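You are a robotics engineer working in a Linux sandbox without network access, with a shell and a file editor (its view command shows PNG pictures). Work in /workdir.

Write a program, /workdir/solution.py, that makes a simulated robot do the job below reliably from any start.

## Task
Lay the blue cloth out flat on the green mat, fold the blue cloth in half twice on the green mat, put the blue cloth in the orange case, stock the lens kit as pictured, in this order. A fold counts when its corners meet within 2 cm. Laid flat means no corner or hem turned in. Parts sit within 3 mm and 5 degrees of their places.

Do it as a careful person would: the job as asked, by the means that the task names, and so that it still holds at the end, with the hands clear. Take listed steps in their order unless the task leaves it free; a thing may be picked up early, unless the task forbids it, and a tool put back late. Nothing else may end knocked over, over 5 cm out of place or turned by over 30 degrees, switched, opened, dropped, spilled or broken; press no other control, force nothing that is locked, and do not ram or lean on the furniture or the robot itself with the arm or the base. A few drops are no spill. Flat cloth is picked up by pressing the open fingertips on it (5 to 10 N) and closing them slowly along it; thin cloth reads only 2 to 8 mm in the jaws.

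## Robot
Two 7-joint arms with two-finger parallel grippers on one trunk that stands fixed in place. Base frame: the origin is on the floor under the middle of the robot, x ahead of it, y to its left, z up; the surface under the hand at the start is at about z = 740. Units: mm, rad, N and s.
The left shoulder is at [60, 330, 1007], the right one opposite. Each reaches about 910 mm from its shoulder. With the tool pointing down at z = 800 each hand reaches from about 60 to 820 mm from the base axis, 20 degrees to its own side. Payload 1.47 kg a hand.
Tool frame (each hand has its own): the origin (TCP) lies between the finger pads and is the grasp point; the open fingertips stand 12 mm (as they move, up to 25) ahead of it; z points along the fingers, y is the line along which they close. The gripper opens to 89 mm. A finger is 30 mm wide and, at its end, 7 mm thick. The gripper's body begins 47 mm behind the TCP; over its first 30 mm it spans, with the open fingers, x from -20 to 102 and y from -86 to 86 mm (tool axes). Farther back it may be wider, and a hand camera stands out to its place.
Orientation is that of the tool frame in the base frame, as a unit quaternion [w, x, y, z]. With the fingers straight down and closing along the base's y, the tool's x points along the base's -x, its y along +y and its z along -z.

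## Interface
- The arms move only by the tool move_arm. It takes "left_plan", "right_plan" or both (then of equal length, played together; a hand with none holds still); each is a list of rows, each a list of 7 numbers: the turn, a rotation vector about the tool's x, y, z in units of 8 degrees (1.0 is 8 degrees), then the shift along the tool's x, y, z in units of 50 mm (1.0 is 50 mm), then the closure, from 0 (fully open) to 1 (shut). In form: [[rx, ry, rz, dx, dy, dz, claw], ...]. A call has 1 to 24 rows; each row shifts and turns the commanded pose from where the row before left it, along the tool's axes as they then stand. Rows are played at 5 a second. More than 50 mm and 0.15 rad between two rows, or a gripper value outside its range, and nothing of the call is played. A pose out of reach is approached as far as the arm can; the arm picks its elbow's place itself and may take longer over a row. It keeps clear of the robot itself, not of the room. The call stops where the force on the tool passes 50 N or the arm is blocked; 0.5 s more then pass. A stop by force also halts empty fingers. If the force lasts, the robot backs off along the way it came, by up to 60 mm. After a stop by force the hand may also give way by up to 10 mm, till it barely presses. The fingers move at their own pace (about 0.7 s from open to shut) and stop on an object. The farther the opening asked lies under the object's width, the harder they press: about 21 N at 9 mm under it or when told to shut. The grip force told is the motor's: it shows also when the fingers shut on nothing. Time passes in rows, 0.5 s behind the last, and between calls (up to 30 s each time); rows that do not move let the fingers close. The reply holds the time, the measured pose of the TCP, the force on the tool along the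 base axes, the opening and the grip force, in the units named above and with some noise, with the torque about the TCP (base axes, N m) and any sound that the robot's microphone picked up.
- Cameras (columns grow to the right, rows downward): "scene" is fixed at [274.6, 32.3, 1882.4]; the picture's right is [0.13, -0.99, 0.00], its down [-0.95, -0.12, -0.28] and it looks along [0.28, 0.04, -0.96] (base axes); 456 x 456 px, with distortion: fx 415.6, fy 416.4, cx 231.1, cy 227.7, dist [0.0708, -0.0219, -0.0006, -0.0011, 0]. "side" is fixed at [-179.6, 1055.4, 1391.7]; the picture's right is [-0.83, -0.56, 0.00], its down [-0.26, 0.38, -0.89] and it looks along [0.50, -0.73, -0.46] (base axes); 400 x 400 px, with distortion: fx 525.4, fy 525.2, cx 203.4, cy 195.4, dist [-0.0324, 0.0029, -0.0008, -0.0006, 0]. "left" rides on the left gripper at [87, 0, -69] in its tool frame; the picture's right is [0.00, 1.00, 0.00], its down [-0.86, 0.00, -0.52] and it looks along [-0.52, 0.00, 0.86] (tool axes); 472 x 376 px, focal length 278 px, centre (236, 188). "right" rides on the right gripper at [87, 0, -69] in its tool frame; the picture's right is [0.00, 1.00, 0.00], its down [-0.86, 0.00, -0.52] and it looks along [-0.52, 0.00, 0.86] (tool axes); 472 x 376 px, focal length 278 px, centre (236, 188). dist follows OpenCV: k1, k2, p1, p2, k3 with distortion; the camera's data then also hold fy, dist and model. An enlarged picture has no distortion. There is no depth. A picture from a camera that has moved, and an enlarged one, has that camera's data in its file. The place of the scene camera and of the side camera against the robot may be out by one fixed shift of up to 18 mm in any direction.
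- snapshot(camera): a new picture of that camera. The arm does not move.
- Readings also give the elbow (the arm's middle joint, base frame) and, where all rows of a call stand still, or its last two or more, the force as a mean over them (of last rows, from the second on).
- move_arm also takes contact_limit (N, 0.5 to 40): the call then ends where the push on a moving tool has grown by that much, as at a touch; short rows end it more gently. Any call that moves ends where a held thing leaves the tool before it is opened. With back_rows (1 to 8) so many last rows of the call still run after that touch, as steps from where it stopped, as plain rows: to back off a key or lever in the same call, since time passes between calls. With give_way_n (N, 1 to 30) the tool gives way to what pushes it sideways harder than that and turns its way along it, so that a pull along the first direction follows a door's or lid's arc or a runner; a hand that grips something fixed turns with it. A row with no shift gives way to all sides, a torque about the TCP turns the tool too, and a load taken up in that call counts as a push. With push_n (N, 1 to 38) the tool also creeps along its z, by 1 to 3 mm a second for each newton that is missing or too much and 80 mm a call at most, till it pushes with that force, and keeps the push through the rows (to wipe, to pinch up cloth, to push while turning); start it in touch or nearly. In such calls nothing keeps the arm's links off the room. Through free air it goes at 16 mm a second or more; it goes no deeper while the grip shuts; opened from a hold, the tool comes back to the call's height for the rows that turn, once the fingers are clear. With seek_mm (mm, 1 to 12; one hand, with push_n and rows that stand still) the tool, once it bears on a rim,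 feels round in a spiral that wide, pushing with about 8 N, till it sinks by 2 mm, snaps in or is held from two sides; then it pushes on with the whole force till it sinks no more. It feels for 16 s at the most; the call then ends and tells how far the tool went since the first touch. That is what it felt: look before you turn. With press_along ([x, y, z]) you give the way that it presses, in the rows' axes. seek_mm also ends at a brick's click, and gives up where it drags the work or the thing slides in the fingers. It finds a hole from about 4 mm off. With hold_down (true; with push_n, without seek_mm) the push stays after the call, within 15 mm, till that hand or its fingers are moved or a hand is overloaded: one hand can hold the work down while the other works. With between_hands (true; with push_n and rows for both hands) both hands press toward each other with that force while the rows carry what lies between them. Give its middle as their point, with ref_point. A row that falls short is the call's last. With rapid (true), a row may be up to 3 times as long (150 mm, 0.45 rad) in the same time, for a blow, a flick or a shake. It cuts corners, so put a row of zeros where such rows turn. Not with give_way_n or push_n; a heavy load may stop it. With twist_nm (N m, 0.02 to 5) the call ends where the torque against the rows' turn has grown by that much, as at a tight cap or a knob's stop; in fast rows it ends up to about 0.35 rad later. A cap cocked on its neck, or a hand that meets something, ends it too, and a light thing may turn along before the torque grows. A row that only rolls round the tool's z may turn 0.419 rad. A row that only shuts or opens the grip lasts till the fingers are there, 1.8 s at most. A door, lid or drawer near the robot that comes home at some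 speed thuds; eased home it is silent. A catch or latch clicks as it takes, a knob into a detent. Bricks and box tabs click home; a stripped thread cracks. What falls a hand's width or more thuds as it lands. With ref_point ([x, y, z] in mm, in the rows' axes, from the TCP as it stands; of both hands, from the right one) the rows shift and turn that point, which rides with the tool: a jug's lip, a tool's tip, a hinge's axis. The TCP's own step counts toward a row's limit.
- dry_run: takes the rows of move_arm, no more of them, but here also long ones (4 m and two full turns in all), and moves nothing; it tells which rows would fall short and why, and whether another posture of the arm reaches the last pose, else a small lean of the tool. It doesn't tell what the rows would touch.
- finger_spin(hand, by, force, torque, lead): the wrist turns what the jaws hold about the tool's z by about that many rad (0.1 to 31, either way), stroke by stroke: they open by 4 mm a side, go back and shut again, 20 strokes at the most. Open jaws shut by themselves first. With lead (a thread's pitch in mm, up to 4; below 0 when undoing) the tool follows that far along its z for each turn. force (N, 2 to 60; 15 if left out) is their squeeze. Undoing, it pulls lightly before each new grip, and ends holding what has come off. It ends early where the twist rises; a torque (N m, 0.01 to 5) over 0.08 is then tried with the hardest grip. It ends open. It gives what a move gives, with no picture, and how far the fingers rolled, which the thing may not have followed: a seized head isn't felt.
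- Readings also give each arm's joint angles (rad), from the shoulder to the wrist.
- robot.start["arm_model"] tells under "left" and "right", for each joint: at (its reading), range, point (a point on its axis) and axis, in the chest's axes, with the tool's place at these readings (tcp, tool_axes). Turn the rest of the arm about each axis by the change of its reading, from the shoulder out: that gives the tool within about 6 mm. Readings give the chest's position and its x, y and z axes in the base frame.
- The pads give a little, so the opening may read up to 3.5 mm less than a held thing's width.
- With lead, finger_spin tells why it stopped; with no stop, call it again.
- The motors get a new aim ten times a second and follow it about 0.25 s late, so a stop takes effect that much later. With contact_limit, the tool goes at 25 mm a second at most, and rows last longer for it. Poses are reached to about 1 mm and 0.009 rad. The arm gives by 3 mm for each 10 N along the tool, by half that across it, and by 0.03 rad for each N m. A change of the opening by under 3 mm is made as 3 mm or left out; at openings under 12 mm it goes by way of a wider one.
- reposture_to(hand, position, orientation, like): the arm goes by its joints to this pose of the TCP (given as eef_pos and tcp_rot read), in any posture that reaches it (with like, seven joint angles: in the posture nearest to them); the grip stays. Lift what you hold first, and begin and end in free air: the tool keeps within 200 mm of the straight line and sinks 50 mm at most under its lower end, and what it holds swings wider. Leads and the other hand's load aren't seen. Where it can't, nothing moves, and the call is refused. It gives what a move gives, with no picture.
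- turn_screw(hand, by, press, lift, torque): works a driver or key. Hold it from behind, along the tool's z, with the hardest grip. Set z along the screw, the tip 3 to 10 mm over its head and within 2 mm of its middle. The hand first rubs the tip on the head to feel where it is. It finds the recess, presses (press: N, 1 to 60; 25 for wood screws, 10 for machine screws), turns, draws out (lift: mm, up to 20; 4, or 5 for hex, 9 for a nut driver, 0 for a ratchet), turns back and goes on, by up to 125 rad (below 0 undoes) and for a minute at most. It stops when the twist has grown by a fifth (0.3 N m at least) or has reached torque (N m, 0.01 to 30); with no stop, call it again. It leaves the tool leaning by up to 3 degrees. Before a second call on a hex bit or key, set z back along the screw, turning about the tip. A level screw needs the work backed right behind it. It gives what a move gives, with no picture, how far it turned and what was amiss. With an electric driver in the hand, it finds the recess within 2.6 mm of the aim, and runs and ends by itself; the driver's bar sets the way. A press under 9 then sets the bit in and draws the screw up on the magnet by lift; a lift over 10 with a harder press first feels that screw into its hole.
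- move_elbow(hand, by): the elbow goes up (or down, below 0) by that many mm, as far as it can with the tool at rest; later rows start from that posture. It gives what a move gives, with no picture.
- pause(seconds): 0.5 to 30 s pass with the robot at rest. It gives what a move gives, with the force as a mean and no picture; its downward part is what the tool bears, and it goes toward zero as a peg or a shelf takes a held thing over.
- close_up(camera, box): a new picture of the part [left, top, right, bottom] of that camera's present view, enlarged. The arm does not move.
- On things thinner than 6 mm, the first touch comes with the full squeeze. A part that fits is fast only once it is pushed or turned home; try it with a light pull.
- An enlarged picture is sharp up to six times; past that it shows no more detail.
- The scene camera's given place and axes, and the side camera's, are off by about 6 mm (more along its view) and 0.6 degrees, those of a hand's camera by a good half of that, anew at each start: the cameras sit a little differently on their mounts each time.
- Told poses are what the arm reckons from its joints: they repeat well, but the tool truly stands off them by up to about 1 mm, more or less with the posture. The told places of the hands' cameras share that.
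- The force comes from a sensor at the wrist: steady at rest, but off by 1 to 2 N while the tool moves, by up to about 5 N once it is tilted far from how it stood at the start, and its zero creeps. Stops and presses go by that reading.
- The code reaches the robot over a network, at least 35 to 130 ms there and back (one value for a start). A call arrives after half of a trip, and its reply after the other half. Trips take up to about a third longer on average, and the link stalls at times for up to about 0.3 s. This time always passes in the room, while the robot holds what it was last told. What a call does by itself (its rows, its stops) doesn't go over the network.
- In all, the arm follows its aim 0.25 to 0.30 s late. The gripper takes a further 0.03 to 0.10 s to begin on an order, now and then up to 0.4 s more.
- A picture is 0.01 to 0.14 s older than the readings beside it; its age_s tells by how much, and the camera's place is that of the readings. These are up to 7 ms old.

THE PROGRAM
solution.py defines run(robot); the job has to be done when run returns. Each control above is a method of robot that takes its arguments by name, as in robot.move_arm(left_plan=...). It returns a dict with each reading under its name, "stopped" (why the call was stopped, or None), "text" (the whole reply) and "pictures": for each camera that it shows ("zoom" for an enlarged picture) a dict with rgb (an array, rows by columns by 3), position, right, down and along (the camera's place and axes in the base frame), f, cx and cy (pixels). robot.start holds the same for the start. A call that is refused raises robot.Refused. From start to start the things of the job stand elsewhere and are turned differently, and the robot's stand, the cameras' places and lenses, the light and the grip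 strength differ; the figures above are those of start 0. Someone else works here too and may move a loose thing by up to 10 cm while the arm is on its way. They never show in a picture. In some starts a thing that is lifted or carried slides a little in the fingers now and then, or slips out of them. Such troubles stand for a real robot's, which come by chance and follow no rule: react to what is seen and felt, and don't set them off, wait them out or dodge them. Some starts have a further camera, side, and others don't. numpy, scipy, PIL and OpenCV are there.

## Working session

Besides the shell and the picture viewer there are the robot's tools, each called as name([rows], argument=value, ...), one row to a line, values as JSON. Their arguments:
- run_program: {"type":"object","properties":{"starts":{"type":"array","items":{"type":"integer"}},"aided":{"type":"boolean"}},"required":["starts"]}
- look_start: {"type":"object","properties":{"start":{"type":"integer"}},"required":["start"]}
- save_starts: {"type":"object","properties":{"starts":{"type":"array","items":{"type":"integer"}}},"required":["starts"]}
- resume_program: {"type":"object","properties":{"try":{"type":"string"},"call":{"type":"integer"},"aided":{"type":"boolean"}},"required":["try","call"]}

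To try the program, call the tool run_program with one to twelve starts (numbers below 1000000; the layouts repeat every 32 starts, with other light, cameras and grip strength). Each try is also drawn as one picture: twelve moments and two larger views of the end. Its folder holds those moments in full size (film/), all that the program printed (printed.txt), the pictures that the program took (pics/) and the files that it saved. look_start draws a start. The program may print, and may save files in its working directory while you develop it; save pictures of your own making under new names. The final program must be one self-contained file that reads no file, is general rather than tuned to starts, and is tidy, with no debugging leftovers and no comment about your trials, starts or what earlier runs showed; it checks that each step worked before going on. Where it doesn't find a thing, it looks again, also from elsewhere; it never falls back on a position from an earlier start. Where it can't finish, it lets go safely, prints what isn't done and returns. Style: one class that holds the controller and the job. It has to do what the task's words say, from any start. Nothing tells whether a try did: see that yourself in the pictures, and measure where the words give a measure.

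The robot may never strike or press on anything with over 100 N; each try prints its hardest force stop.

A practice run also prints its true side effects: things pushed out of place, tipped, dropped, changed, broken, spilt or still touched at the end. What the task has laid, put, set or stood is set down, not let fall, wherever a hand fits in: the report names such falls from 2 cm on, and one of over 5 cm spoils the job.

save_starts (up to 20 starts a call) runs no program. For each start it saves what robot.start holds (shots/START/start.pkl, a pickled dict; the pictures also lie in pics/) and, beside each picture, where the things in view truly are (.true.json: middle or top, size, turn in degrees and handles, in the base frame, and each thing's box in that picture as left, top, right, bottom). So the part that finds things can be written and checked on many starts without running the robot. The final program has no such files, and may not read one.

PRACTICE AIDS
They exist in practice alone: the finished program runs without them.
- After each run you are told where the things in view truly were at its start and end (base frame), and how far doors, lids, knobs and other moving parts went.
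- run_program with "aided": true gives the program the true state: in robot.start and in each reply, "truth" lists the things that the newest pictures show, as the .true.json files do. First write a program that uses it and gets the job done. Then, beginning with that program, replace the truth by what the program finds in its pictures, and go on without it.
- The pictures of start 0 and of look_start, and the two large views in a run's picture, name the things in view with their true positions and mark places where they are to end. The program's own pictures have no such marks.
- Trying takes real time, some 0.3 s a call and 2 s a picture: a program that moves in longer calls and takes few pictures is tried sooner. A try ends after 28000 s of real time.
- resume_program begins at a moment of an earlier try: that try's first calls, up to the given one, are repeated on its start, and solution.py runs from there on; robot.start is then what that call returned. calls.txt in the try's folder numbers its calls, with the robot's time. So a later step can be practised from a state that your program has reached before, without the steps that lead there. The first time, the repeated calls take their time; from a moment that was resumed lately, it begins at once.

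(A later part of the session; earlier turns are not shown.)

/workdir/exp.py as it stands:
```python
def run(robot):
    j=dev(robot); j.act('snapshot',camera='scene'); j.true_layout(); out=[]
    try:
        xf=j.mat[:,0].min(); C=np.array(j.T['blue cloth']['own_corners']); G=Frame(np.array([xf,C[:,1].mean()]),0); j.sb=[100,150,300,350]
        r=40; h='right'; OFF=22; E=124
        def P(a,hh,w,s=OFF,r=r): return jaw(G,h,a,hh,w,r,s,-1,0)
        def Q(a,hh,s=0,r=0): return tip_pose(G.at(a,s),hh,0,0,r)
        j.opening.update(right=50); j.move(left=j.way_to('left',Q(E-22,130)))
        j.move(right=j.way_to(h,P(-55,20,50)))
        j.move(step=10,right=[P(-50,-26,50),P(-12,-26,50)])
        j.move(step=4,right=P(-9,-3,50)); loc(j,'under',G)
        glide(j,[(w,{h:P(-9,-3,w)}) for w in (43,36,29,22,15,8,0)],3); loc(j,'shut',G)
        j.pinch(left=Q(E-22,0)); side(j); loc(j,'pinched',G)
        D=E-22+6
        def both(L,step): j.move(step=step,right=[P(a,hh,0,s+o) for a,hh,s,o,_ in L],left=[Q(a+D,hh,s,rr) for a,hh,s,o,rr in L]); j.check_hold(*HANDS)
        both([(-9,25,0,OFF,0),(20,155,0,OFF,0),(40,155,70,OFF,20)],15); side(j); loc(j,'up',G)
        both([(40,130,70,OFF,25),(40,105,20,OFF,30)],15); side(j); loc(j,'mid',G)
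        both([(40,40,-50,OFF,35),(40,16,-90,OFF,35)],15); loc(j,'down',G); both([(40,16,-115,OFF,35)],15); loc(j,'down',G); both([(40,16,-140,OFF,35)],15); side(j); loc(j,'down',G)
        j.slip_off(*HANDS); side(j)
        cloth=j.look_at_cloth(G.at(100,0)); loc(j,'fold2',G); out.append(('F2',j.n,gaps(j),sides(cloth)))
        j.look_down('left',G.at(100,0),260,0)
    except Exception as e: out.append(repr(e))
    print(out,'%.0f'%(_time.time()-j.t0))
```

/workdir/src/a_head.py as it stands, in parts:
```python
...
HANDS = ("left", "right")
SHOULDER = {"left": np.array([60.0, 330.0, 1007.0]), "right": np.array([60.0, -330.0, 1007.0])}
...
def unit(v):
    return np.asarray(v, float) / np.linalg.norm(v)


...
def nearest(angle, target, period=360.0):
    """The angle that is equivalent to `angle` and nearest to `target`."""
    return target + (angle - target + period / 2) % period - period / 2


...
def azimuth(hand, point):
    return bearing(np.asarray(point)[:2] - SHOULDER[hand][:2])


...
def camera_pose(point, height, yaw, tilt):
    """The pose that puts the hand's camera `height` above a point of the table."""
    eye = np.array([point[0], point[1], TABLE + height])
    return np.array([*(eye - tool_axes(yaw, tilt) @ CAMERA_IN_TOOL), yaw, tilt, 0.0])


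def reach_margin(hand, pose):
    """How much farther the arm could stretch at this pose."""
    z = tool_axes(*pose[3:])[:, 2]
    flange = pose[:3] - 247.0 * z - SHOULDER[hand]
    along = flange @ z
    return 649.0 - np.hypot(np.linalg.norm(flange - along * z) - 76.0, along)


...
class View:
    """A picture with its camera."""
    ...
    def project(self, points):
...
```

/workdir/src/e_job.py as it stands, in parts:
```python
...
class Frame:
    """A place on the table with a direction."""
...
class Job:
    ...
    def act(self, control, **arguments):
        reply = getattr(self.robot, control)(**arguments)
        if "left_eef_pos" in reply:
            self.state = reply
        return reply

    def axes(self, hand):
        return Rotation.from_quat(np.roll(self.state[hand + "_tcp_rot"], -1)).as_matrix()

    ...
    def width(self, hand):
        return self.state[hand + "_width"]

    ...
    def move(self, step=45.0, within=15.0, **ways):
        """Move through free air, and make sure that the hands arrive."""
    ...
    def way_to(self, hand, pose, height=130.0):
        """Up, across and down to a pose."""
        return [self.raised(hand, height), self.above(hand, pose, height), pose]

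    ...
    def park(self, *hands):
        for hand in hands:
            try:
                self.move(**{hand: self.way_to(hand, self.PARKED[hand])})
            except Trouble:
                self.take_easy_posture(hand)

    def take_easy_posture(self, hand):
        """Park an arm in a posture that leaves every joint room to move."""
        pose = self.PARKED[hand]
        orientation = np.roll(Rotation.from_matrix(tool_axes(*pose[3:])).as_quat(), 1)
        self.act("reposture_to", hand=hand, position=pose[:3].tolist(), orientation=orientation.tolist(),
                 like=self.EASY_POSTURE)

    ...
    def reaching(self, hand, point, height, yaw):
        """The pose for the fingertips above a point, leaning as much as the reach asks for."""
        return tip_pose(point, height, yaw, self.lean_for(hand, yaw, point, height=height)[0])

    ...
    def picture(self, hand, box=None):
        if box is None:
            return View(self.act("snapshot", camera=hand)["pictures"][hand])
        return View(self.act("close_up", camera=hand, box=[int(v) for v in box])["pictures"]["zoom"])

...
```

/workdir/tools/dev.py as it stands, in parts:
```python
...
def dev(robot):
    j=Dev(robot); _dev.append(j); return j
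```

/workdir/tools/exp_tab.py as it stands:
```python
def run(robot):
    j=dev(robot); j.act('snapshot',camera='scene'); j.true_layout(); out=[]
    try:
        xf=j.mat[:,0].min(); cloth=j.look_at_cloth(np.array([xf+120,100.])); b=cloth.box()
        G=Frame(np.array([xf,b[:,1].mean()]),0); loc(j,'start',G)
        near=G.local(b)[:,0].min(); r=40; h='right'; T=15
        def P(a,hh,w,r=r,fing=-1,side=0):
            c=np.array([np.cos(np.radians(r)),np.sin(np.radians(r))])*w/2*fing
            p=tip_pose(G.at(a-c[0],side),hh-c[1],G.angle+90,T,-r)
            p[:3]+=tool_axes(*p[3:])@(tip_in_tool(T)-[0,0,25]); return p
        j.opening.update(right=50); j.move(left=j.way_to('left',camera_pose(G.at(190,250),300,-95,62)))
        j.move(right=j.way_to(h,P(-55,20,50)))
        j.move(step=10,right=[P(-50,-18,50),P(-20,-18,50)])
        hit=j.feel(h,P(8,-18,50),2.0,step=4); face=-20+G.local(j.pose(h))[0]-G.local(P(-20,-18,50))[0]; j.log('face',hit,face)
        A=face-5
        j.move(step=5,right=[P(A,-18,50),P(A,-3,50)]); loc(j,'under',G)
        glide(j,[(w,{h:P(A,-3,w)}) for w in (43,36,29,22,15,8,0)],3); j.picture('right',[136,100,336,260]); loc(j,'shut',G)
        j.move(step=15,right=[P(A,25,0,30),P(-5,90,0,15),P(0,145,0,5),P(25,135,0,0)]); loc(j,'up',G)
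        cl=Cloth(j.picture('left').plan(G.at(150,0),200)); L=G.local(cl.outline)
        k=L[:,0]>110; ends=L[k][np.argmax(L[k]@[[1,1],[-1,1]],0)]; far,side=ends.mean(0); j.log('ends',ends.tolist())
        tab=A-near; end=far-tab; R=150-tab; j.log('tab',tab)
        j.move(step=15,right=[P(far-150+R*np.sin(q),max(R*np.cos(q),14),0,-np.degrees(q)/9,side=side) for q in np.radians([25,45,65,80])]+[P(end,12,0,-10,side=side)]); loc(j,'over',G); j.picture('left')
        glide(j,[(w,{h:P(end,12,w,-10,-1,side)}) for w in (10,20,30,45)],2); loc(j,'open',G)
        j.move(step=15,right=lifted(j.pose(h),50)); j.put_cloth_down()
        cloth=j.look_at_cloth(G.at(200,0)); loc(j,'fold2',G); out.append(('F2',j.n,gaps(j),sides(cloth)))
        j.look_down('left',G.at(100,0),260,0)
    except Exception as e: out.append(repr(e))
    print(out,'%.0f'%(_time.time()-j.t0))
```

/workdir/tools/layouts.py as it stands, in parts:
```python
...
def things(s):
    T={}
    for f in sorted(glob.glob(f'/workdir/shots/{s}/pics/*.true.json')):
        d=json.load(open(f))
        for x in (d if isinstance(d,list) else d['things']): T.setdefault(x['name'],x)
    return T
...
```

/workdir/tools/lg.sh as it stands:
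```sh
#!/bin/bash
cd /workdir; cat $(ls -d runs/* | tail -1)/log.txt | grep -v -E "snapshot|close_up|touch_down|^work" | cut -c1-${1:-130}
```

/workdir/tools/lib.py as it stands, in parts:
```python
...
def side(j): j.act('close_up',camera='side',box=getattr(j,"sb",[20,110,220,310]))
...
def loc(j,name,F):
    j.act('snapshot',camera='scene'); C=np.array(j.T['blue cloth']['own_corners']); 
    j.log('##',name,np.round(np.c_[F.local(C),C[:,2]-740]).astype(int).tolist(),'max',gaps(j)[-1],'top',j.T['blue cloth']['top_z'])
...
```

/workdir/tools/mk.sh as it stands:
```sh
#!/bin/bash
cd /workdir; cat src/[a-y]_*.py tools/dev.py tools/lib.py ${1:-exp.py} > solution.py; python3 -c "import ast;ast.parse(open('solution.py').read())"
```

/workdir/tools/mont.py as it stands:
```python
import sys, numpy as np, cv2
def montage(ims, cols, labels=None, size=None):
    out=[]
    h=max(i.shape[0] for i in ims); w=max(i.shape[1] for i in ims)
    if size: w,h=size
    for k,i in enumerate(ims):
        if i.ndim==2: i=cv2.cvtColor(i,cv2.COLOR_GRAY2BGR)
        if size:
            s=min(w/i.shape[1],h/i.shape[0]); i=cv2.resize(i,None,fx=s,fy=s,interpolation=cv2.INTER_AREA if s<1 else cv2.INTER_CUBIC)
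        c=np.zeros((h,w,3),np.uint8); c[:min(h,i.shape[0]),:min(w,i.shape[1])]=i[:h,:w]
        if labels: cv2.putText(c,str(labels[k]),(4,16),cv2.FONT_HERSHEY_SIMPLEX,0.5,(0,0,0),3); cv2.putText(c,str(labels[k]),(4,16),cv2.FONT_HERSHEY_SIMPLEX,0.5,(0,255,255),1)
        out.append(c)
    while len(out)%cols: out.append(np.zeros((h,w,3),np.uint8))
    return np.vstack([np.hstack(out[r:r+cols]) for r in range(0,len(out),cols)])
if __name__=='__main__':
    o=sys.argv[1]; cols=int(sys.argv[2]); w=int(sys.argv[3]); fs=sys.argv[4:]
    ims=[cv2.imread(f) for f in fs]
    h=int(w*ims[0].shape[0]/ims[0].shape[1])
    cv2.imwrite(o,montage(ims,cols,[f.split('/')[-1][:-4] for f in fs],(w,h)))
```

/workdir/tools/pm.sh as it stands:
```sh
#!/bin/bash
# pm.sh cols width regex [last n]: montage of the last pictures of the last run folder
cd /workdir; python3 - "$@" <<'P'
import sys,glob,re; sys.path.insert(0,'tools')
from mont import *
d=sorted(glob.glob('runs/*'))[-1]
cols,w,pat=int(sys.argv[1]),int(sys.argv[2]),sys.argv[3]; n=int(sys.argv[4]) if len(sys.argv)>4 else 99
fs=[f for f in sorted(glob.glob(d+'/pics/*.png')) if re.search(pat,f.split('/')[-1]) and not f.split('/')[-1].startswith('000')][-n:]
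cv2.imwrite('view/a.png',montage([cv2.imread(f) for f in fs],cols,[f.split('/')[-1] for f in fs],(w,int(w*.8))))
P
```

resume_program(try="049_start14", call=97, aided=true)

```text
start 14: the program ran to its end; ended at 293 s after 35 calls; force stops 0; side effects: none; picture: runs/050_start14/film.png
truly, at the start (base frame, mm): blue cloth middle [627.0, -12.0, 762.0], its own corners [[585.0, 70.0, 742.0], [581.0, -25.0, 741.0], [645.0, -141.0, 741.0], [726.0, 49.0, 741.0]], 26% lying open; green mat top [675.0, -195.0, 740.0], turned 90.0 degrees; orange case top [654.0, -460.0, 744.0], turned 82.0 degrees; lens kit case middle [649.0, -498.0, 754.0], turned -98.0 degrees; lens fluid bottle middle [440.0, -330.0, 778.0], turned 69.0 degrees; swab tube middle [527.0, -308.0, 781.0], turned -157.0 degrees; tissue pot middle [486.0, -400.0, 763.0], turned -135.0 degrees; pen torch middle [471.0, -605.0, 772.0], turned -140.0 degrees; pocket microscope middle [428.0, -512.0, 764.0], turned 123.0 degrees
truly, at the end (base frame, mm): blue cloth middle [455.0, 23.0, 745.0], its own corners [[381.0, 82.0, 742.0], [390.0, 97.0, 741.0], [387.0, 81.0, 741.0], [387.0, 93.0, 741.0]], 25% lying open; green mat top [675.0, -195.0, 740.0], turned 90.0 degrees; orange case top [654.0, -460.0, 744.0], turned 82.0 degrees; lens kit case middle [649.0, -498.0, 754.0], turned -98.0 degrees; lens fluid bottle middle [440.0, -330.0, 778.0], turned 69.0 degrees; swab tube middle [527.0, -308.0, 781.0], turned -157.0 degrees; tissue pot middle [486.0, -400.0, 763.0], turned -135.0 degrees; pen torch middle [471.0, -605.0, 772.0], turned -140.0 degrees; pocket microscope middle [428.0, -512.0, 764.0], turned 123.0 degrees
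[('F2', 33, [5, 6, 12, 12, 16, 17], [151.0, 152.0])] 113
```

```bash
cd /workdir; tools/lg.sh; tools/pm.sh 3 420 "zoom|left" 9
```

```text
2 t247 move L[466, 40, 129, 0, 0, 0] F[0, 0, 0] w88.8 
3 t252 move R[330, 62, 37, -90, 0, 40] F[0, 0, 0] w49.9 
4 t255 move R[373, 62, -9, -90, 0, 40] F[0, 0, 0] w49.9 
6 t257 move R[374, 62, 12, -90, 0, 40] F[0, 0, 0] w49.9 
## under [[-23, 146, -7], [-23, -145, -9], [-20, -146, -1], [-23, 144, -5]] max 292 top 754.0
9 t259  R[358, 61, 1, -91, -1, 40] F[0, 0, 6] w4.1 
## shut [[-24, 146, -4], [-24, -145, -8], [-20, -147, -1], [-25, 143, -4]] max 293 top 756.0
13 t268 pinch L[467, 40, 1, 0, 0, 0] F[0, 0, 6] w7.7 
14 t270 move<pinch L[467, 40, 22, 0, 0, 0] F[-2, 0, -1] w1.9 
## pinched [[-14, 146, 1], [-17, -144, 0], [-8, -140, 2], [-11, 143, 2]] max 290 top 771.0
17 t274 move L[517, 110, 154, 0, 0, 19] F[-3, 1, 0] w1.9 R[407, 131, 153, -90, 0, 40] F[2, 0, 0] w1.9 
## up [[15, 104, 69], [23, 69, 17], [25, 61, 27], [23, 113, 71]] max 69 top 908.0
20 t276 move L[515, 60, 105, 0, 0, 30] F[-4, 2, 0] w1.9 R[405, 81, 105, -90, 0, 40] F[3, 0, 0] w1.9 
## mid [[13, 57, 21], [23, 61, 1], [22, 40, 1], [25, 61, 23]] max 30 top 860.0
23 t278 move L[516, -29, 18, 0, 0, 35] F[-4, 2, 0] w1.9 R[405, -7, 19, -90, 0, 40] F[3, 0, 0] w2.4 
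## down [[14, 43, 2], [25, 58, 1], [22, 42, 1], [21, 55, 1]] max 18 top 774.0
26 t279 set_jaws<slip_off L[516, -30, 18, 0, 0, 35] F[-1, 1, 0] w24.0 R[403, -7, 18, -90, 0, 40] F[0, 0, 0] w24.5 
27 t282 move<slip_off L[515, -55, 55, 0, 0, 35] F[0, 1, 0] w24.0 R[374, -7, 52, -90, 0, 40] F[0, 0, 0] w24.0 
28 t282 move<put_cloth_down<slip_off L[515, -55, 129, 0, 2, 34] F[-1, 1, 0] w88.8 R[374, -7, 130, -90, 0, 40] F[0, 0, 0] w88.8 
29 t287 move<park<put_cloth_down R[380, -329, 297, 20, 0, 0] F[0, 0, 0] w88.8 
31 t290 move<look_down<look_at_cloth L[403, 41, 459, 0, 19, 0] F[-1, 0, 0] w88.8 
## fold2 [[16, 42, 2], [25, 57, 1], [22, 41, 1], [22, 53, 1]] max 17 top 762.0
34 t292 move<look_down L[401, 39, 138, 0, 19, 0] F[-1, 0, 0] w88.8 
```

View /workdir/view/a.png

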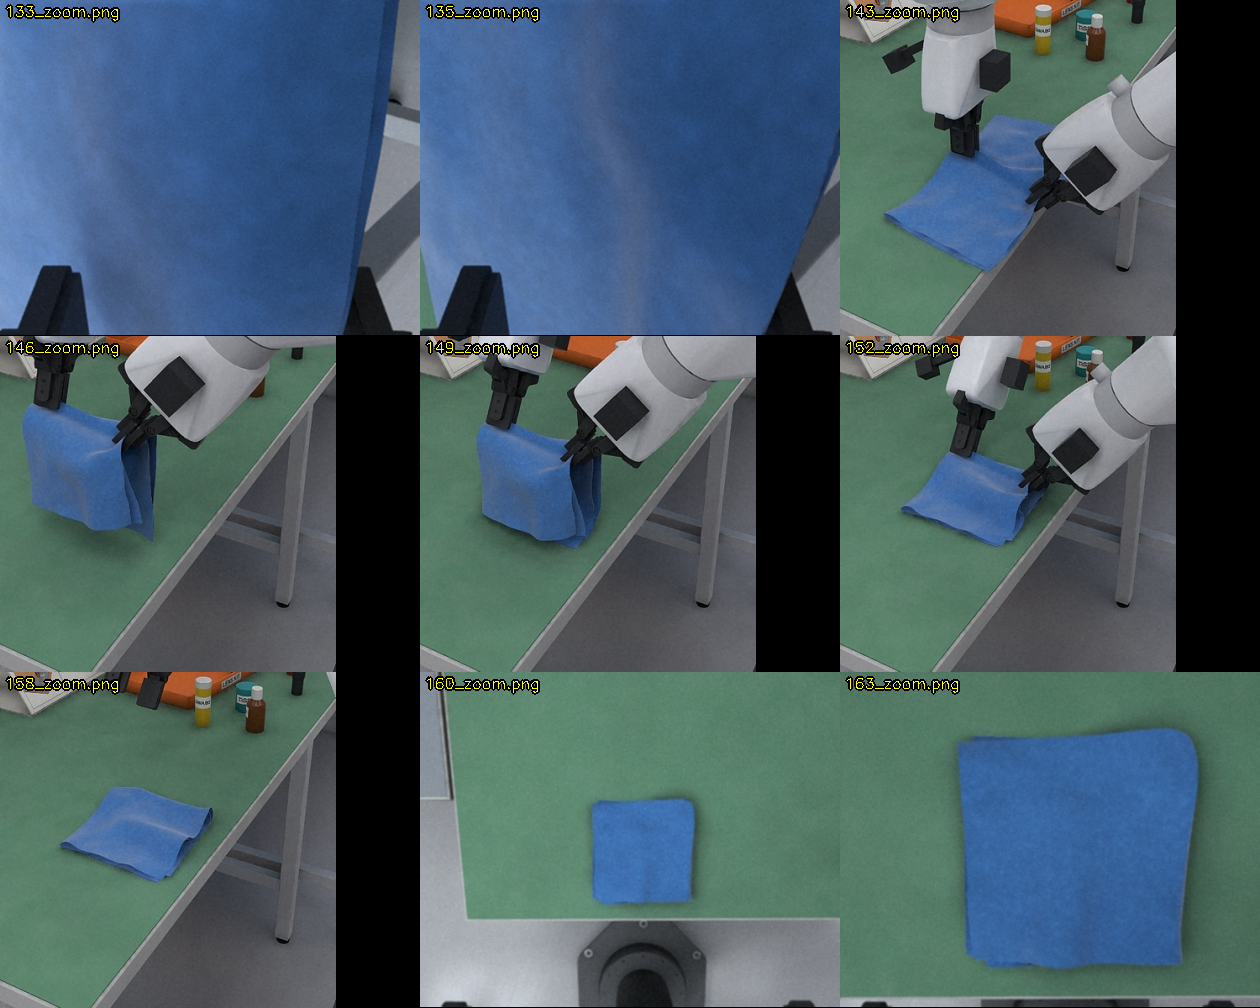

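```bash
cd /workdir; python3 - <<'E'
s=open('exp.py').read()
s=s.replace("D=E-22+9","D=E-22+6")
s=s.replace("both([(40,18,-70,OFF,35)],15); side(j); loc(j,'down',G)","both([(40,40,-50,OFF,35),(40,16,-90,OFF,35)],15); loc(j,'down',G); both([(40,16,-115,OFF,35)],15); loc(j,'down',G); both([(40,16,-140,OFF,35)],15); side(j); loc(j,'down',G)")
s=s.replace("; j.picture('right',[136,100,336,260])","")
open('exp.py','w').write(s)
E
tools/mk.sh
```

```text
(no output)
```

resume_program(try="049_start14", call=97, aided=true)

```text
start 14: the program ran to its end; ended at 279 s after 25 calls; force stops 0; side effects: lk cloth is still touched; picture: runs/051_start14/film.png
truly, at the start (base frame, mm): blue cloth middle [627.0, -12.0, 762.0], its own corners [[585.0, 70.0, 742.0], [581.0, -25.0, 741.0], [645.0, -141.0, 741.0], [726.0, 49.0, 741.0]], 26% lying open; green mat top [675.0, -195.0, 740.0], turned 90.0 degrees; orange case top [654.0, -460.0, 744.0], turned 82.0 degrees; lens kit case middle [649.0, -498.0, 754.0], turned -98.0 degrees; lens fluid bottle middle [440.0, -330.0, 778.0], turned 69.0 degrees; swab tube middle [527.0, -308.0, 781.0], turned -157.0 degrees; tissue pot middle [486.0, -400.0, 763.0], turned -135.0 degrees; pen torch middle [471.0, -605.0, 772.0], turned -140.0 degrees; pocket microscope middle [428.0, -512.0, 764.0], turned 123.0 degrees
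truly, at the end (base frame, mm): blue cloth middle [452.0, -11.0, 746.0], its own corners [[383.0, 57.0, 743.0], [382.0, 57.0, 742.0], [383.0, 50.0, 741.0], [387.0, 56.0, 744.0]], 24% lying open; green mat top [675.0, -195.0, 740.0], turned 90.0 degrees; orange case top [654.0, -460.0, 744.0], turned 82.0 degrees; lens kit case middle [649.0, -498.0, 754.0], turned -98.0 degrees; lens fluid bottle middle [440.0, -330.0, 778.0], turned 69.0 degrees; swab tube middle [527.0, -308.0, 781.0], turned -157.0 degrees; tissue pot middle [486.0, -400.0, 763.0], turned -135.0 degrees; pen torch middle [471.0, -605.0, 772.0], turned -140.0 degrees; pocket microscope middle [428.0, -512.0, 764.0], turned 123.0 degrees
["Trouble('the right hand did not get to [389. -78. 775.]')"] 86
```

```bash
cd /workdir; tools/lg.sh | grep -E "##|pinch|both|move L.*R"; tools/pm.sh 4 320 "zoom|left" 4
```

```text
## under [[-24, 146, -5], [-23, -145, -8], [-20, -147, -1], [-23, 144, -4]] max 293 top 755.0
## shut [[-24, 146, -5], [-24, -145, -8], [-20, -147, -1], [-24, 144, -4]] max 293 top 755.0
11 t268 pinch L[467, 39, 1, 0, 0, 0] F[-1, 1, 6] w7.7 
12 t269 move<pinch L[466, 40, 22, 0, 0, 0] F[-2, 0, -1] w1.9 
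## pinched [[-14, 147, 1], [-17, -145, 0], [-7, -140, 2], [-11, 144, 2]] max 292 top 773.0
15 t273 move L[514, 111, 155, 0, 0, 20] F[-2, 1, 0] w1.9 R[406, 132, 154, -90, 0, 40] F[0, 0, 0] w2.4 
## up [[6, 104, 71], [28, 96, 21], [23, 61, 28], [17, 109, 75]] max 67 top 909.0
18 t275 move L[513, 60, 105, 0, 0, 30] F[-2, 1, 0] w1.9 R[406, 82, 105, -90, 0, 40] F[1, 0, 0] w2.4 
## mid [[8, 72, 21], [17, 85, 2], [21, 49, 1], [14, 74, 24]] max 36 top 860.0
21 t277 move L[512, -50, 16, 0, 0, 35] F[-2, 2, 0] w1.9 R[405, -28, 17, -90, 0, 40] F[0, 0, 0] w2.4 
## down [[26, 47, 3], [26, 51, 1], [24, 38, 1], [32, 48, 3]] max 13 top 772.0
23 t278 move L[512, -70, 15, 0, 0, 35] F[-1, 1, 0] w1.9 R[405, -53, 15, -90, 0, 40] F[0, 0, 0] w2.4 
## down [[24, 24, 2], [23, 25, 1], [22, 16, 1], [28, 24, 3]] max 10 top 770.0
25 t279 move L[511, -70, 15, 0, 0, 35] F[-1, 1, 0] w1.9 R[405, -61, 16, -90, 0, 40] F[0, 0, 0] w2.4 
```

View /workdir/view/a.png

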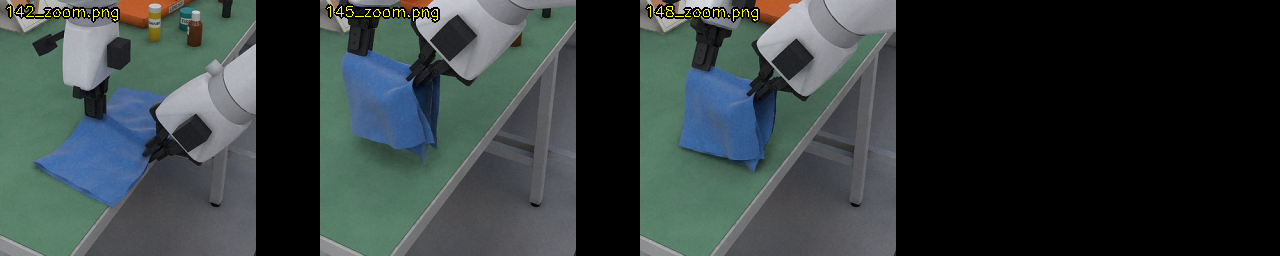

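```bash
cd /workdir; cp exp.py tools/exp_fold2_drape.py; cat tools/layouts.py | head -30; cat tools/base.py | head -5; python3 - <<'E'
import json,glob
print(open(glob.glob('shots/14/pics/*scene.true.json')[0]).read().replace('\n','').replace('  ','')[:2600])
E
ls shots/14 shots/14/pics
```

```text
import json,glob,numpy as np,cv2,sys
sys.path.insert(0,'/workdir/tools')
from mont import montage
def things(s):
    T={}
    for f in sorted(glob.glob(f'/workdir/shots/{s}/pics/*.true.json')):
        d=json.load(open(f))
        for x in (d if isinstance(d,list) else d['things']): T.setdefault(x['name'],x)
    return T
def rect(c,size,yaw):
    a=np.radians(yaw); u=np.array([np.cos(a),np.sin(a)]); v=np.array([-u[1],u[0]])
    return np.array([np.array(c[:2])+i*u*size[0]/2+j*v*size[1]/2 for i,j in((1,1),(1,-1),(-1,-1),(-1,1))])
if __name__=='__main__':
    ims=[]
    for s in range(32):
        T=things(s); k=.24; im=np.full((210,360,3),255,np.uint8)
        P=lambda p:np.round(np.stack([180-np.asarray(p)[...,1]*k,210-(np.asarray(p)[...,0]-250)*k],-1)).astype(np.int32)
        m=T['green mat']; cv2.fillPoly(im,[P(rect(m['top'],m['size'],m['yaw']))],(170,220,170))
        for n,col in(('lens kit case',(0,120,255)),('leaflet',(150,150,150))):
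            if n in T: c=T[n]; cv2.fillPoly(im,[P(rect(c['centre'],c['size'],c['yaw']))],col)
        if 'orange case' in T: c=T['orange case']; cv2.polylines(im,[P(rect(c['top'],c['size'],c['yaw']))],True,(0,0,150))
        if 'blue cloth' in T: cv2.fillPoly(im,[P(np.array(T['blue cloth']['corners']))],(255,120,0))
        for n in('lens fluid bottle','swab tube','tissue pot','pen torch','pocket microscope'):
            if n in T: cv2.circle(im,tuple(int(v) for v in P(T[n]['centre'])),int(T[n]['size'][0]*k/2+1),(0,0,0),-1)
        for y,col in((330,(200,0,200)),(-330,(0,0,255))): cv2.circle(im,tuple(int(v) for v in P([60,y])),int(790*k),col,1)
        ims.append(im)
    cv2.imwrite('/workdir/view/a.png',montage(ims,5,list(range(32))))
import time, pickle, json
import numpy as np, cv2
from scipy.spatial.transform import Rotation as Rot
np.set_printoptions(precision=1,suppress=True,linewidth=200)
def quat2R(q): return Rot.from_quat([q[1],q[2],q[3],q[0]]).as_matrix()
{"time_s": 0.0, "things": [{"name": "blue cloth", "centre": [627.0, -12.0, 762.0], "corners": [[645.0, -141.0, 741.0], [701.0, -123.0, 741.0], [726.0, 49.0, 741.0], [536.0, 52.0, 742.0]], "top_z": 812.0, "own_corners": [[585.0, 70.0, 742.0], [581.0, -25.0, 741.0], [645.0, -141.0, 741.0], [726.0, 49.0, 741.0]], "lies_open": 0.26, "box": [268, 189, 346, 266]}, {"name": "green mat", "top": [675.0, -195.0, 740.0], "size": [960.0, 620.0], "yaw": 90.0}, {"name": "orange case", "top": [654.0, -460.0, 744.0], "size": [196.0, 192.0], "yaw": 82.0}, {"name": "lens kit case", "centre": [649.0, -498.0, 754.0], "size": [280.0, 200.0, 28.0], "yaw": -98.0, "tilt": 0, "foot_top_z": [740.0, 768.0], "box": [71, 226, 186, 309]}, {"name": "lens fluid bottle", "centre": [440.0, -330.0, 778.0], "size": [32.0, 32.0, 76.0], "yaw": 69.0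, "tilt": 0, "foot_top_z": [740.0, 816.0], "box": [176, 168, 190, 185]}, {"name": "swab tube", "centre": [527.0, -308.0, 781.0], "size": [27.0, 27.0, 82.0], "yaw": -157.0, "tilt": 0, "foot_top_z": [740.0, 822.0], "box": [190, 198, 202, 214]}, {"name": "tissue pot", "centre": [486.0, -400.0, 763.0], "size": [39.0, 39.0, 46.0], "yaw": -135.0, "tilt": 0, "foot_top_z": [740.0, 786.0], "box": [150, 188, 167, 207]}, {"name": "pen torch", "centre": [471.0, -605.0, 772.0], "size": [19.0, 19.0, 64.0], "yaw": -140.0, "tilt": 0, "foot_top_z": [740.0, 804.0], "box": [69, 198, 84, 210]}, {"name": "pocket microscope", "centre": [428.0, -512.0, 764.0], "size": [25.0, 25.0, 48.0], "yaw": 123.0, "tilt": 0, "foot_top_z": [740.0, 788.0], "box": [105, 176, 118, 189]}]}
shots/14:
pics
start.pkl

shots/14/pics:
000_left.json
000_left.png
000_left.true.json
000_right.json
000_right.png
000_right.true.json
000_scene.json
000_scene.png
000_scene.true.json
000_side.json
000_side.png
000_side.true.json
```

View /workdir/start0/pics/000_right.png

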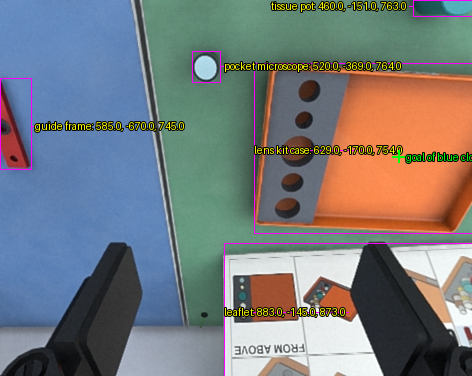

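```bash
cd /workdir; python3 tools/layouts.py; python3 - <<'E'
import sys; sys.path.insert(0,'tools')
from layouts import *
names=set()
for s in range(36): names|=set(things(s))
print(names)
E
```

```text
{'orange case', 'leaflet', 'swab tube', 'tissue pot', 'lens kit case', 'guide frame', 'green mat', 'lens fluid bottle', 'blue cloth', 'pocket microscope', 'pen torch'}
```

View /workdir/view/a.png

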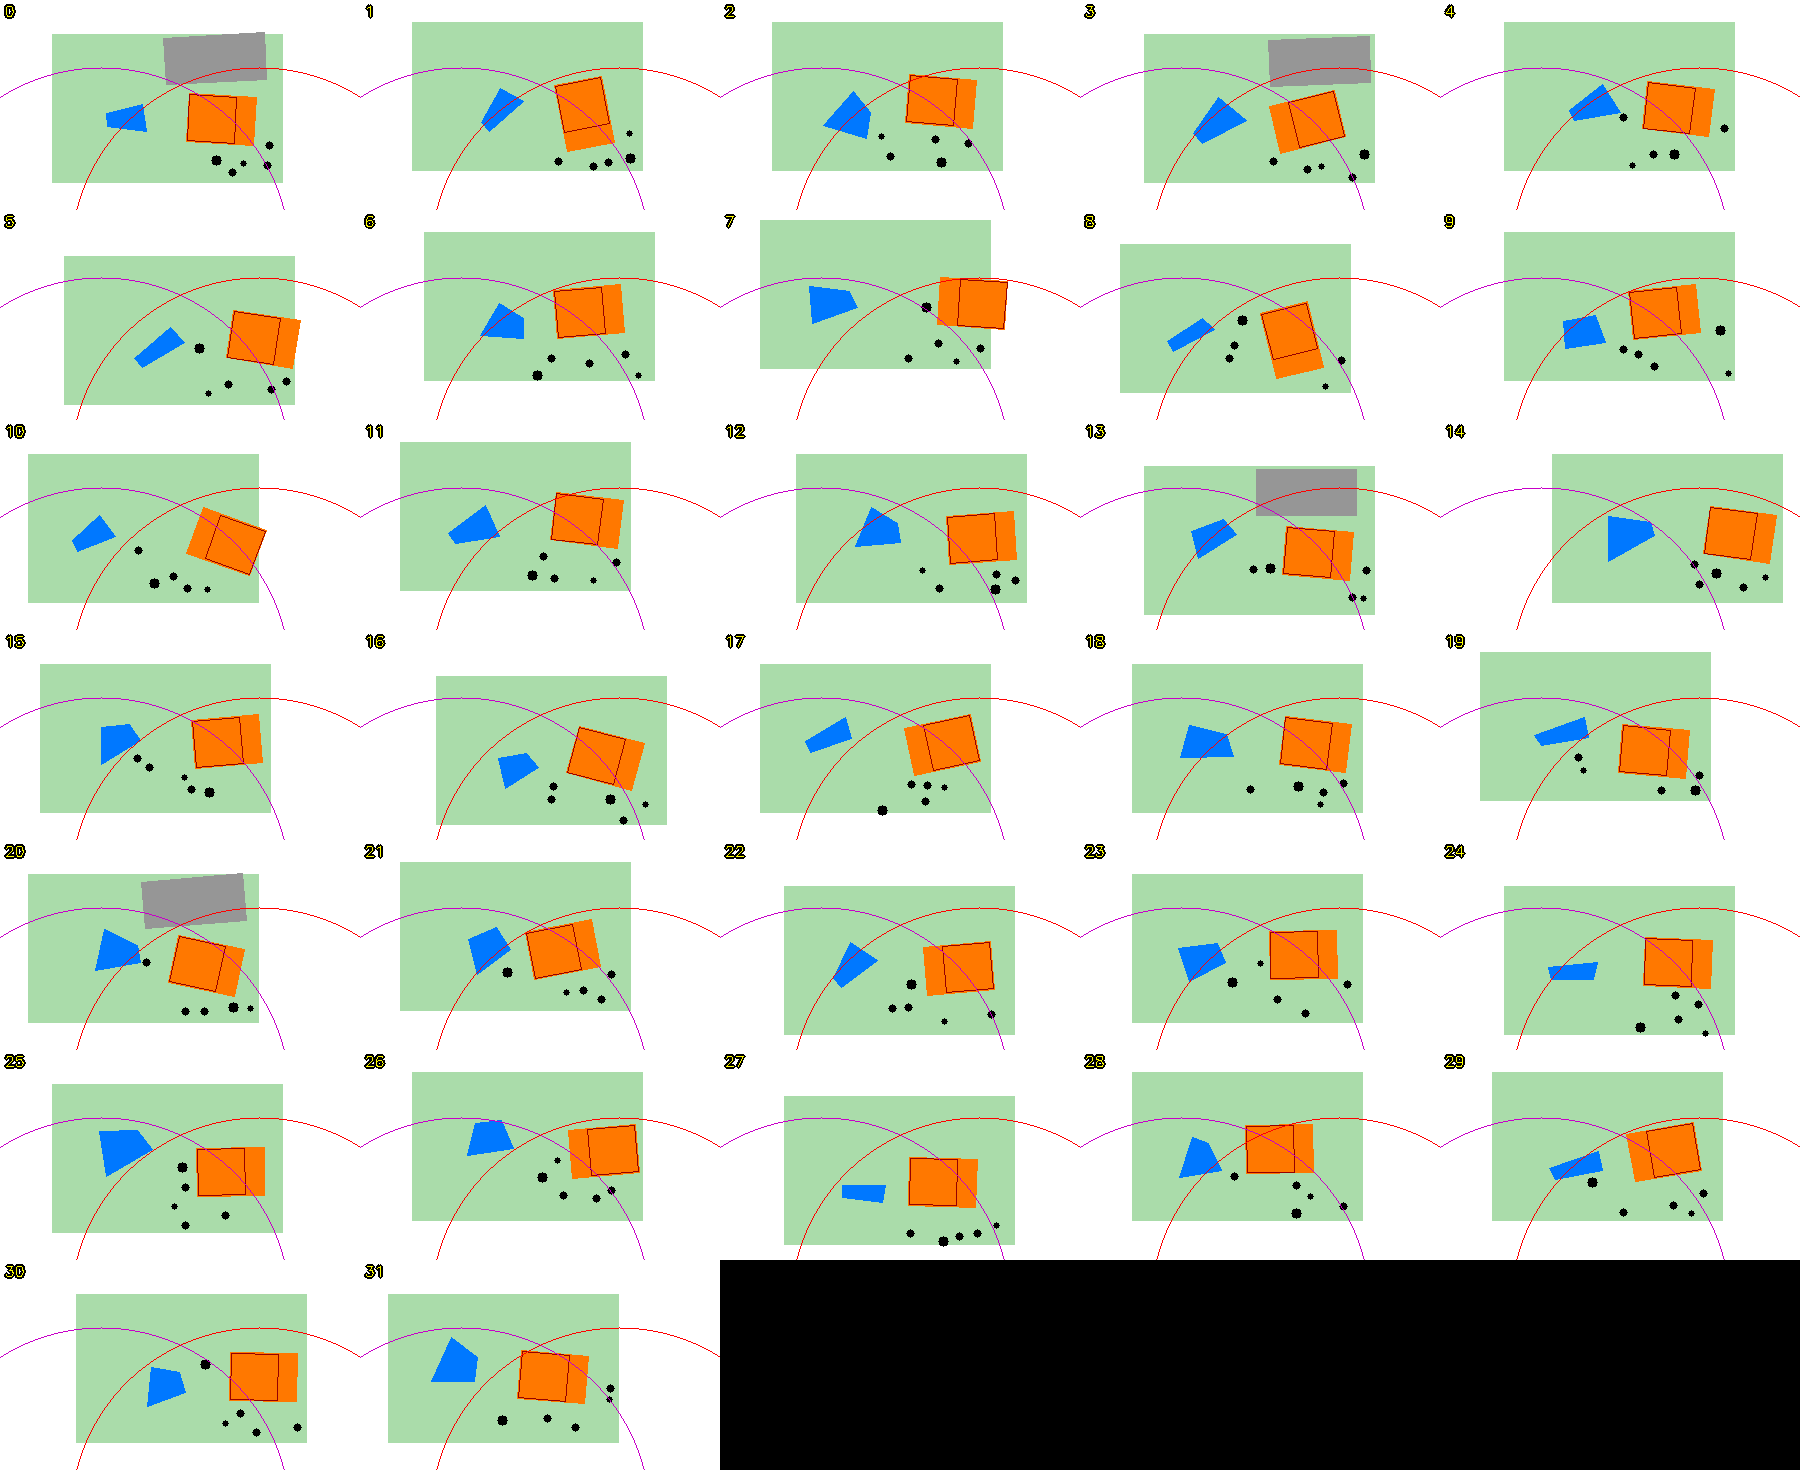

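```bash
cd /workdir; cat > exp.py <<'E'
import pickle
PARTS_=('lens fluid bottle','swab tube','tissue pot','pen torch','pocket microscope')
def run(robot):
    j=dev(robot); D={'pics':{}}; out=[]
    def grab(name,h,box=None):
        r=j.act('snapshot',camera=h) if box is None else j.act('close_up',camera=h,box=[int(v) for v in box])
        p=dict(r['pictures'][h if box is None else 'zoom']); p['truth']={k:dict(v) for k,v in j.T.items()}
        if h in HANDS: p['tcp']=np.array(j.state[h+'_eef_pos']); p['axes']=j.axes(h); p['width']=j.width(h)
        D['pics'][name]=p; return View(p)
    def zoom(name,h,v,pt,half):
        c=v.project(pt); c=np.clip(c,half,np.array([472,376])-half); grab(name,h,[*(c-half),*(c+half)])
    def go(h,pt,height,yaw):
        back=unit(SHOULDER[h][:2]-pt)
        for retreat in range(0,400,20):
            pose=camera_pose(pt+retreat*back,height,yaw,19+np.degrees(np.arctan2(retreat,height)))
            if reach_margin(h,pose)>25: break
        j.move(**{h:j.way_to(h,pose,150)})
    try:
        for h in HANDS: j.take_easy_posture(h)
        grab('scene','scene')
        go('left',np.array([520.,280]),580,0); grab('left_high','left')
        go('right',np.array([520.,-280]),580,0); grab('right_high','right'); grab('right_high_zoom','right',[36,0,436,245])
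        grab('finger0','right',[70,220,160,310]); grab('finger1','right',[320,220,410,310])
        j.park('left')
        c=j.T['lens kit case']; C=Frame(np.array(c['centre'][:2]),c['yaw']); comp=np.array(j.T['orange case']['top'][:2])
        foam=C.centre+unit(C.centre-comp)*98
        go('right',C.centre,380,0); grab('case','right')
        yaw=nearest(C.angle+90,0,180)
        go('right',foam,250,yaw); v=grab('foam','right'); zoom('foam_zoom','right',v,[*foam,768],np.array([80,120]))
        for n in PARTS_:
            if n not in j.T: out.append('no '+n); continue
            t=j.T[n]; p=np.array(t['centre'][:2]); y=azimuth('right',p)
            j.move(right=j.way_to('right',j.reaching('right',p,125,y),150)); v=grab(n,'right'); zoom(n+'_zoom','right',v,t['centre'],np.array([60,60]))
        m=j.T['green mat']; go('right',np.array([m['top'][0]+130,m['top'][1]-200]),380,0); grab('leaflet','right')
    except Exception as e: out.append(repr(e))
    pickle.dump(D,open('data.pkl','wb'))
    print(out)
E
tools/mk.sh; cp exp.py tools/exp_collect.py
```

```text
(no output)
```

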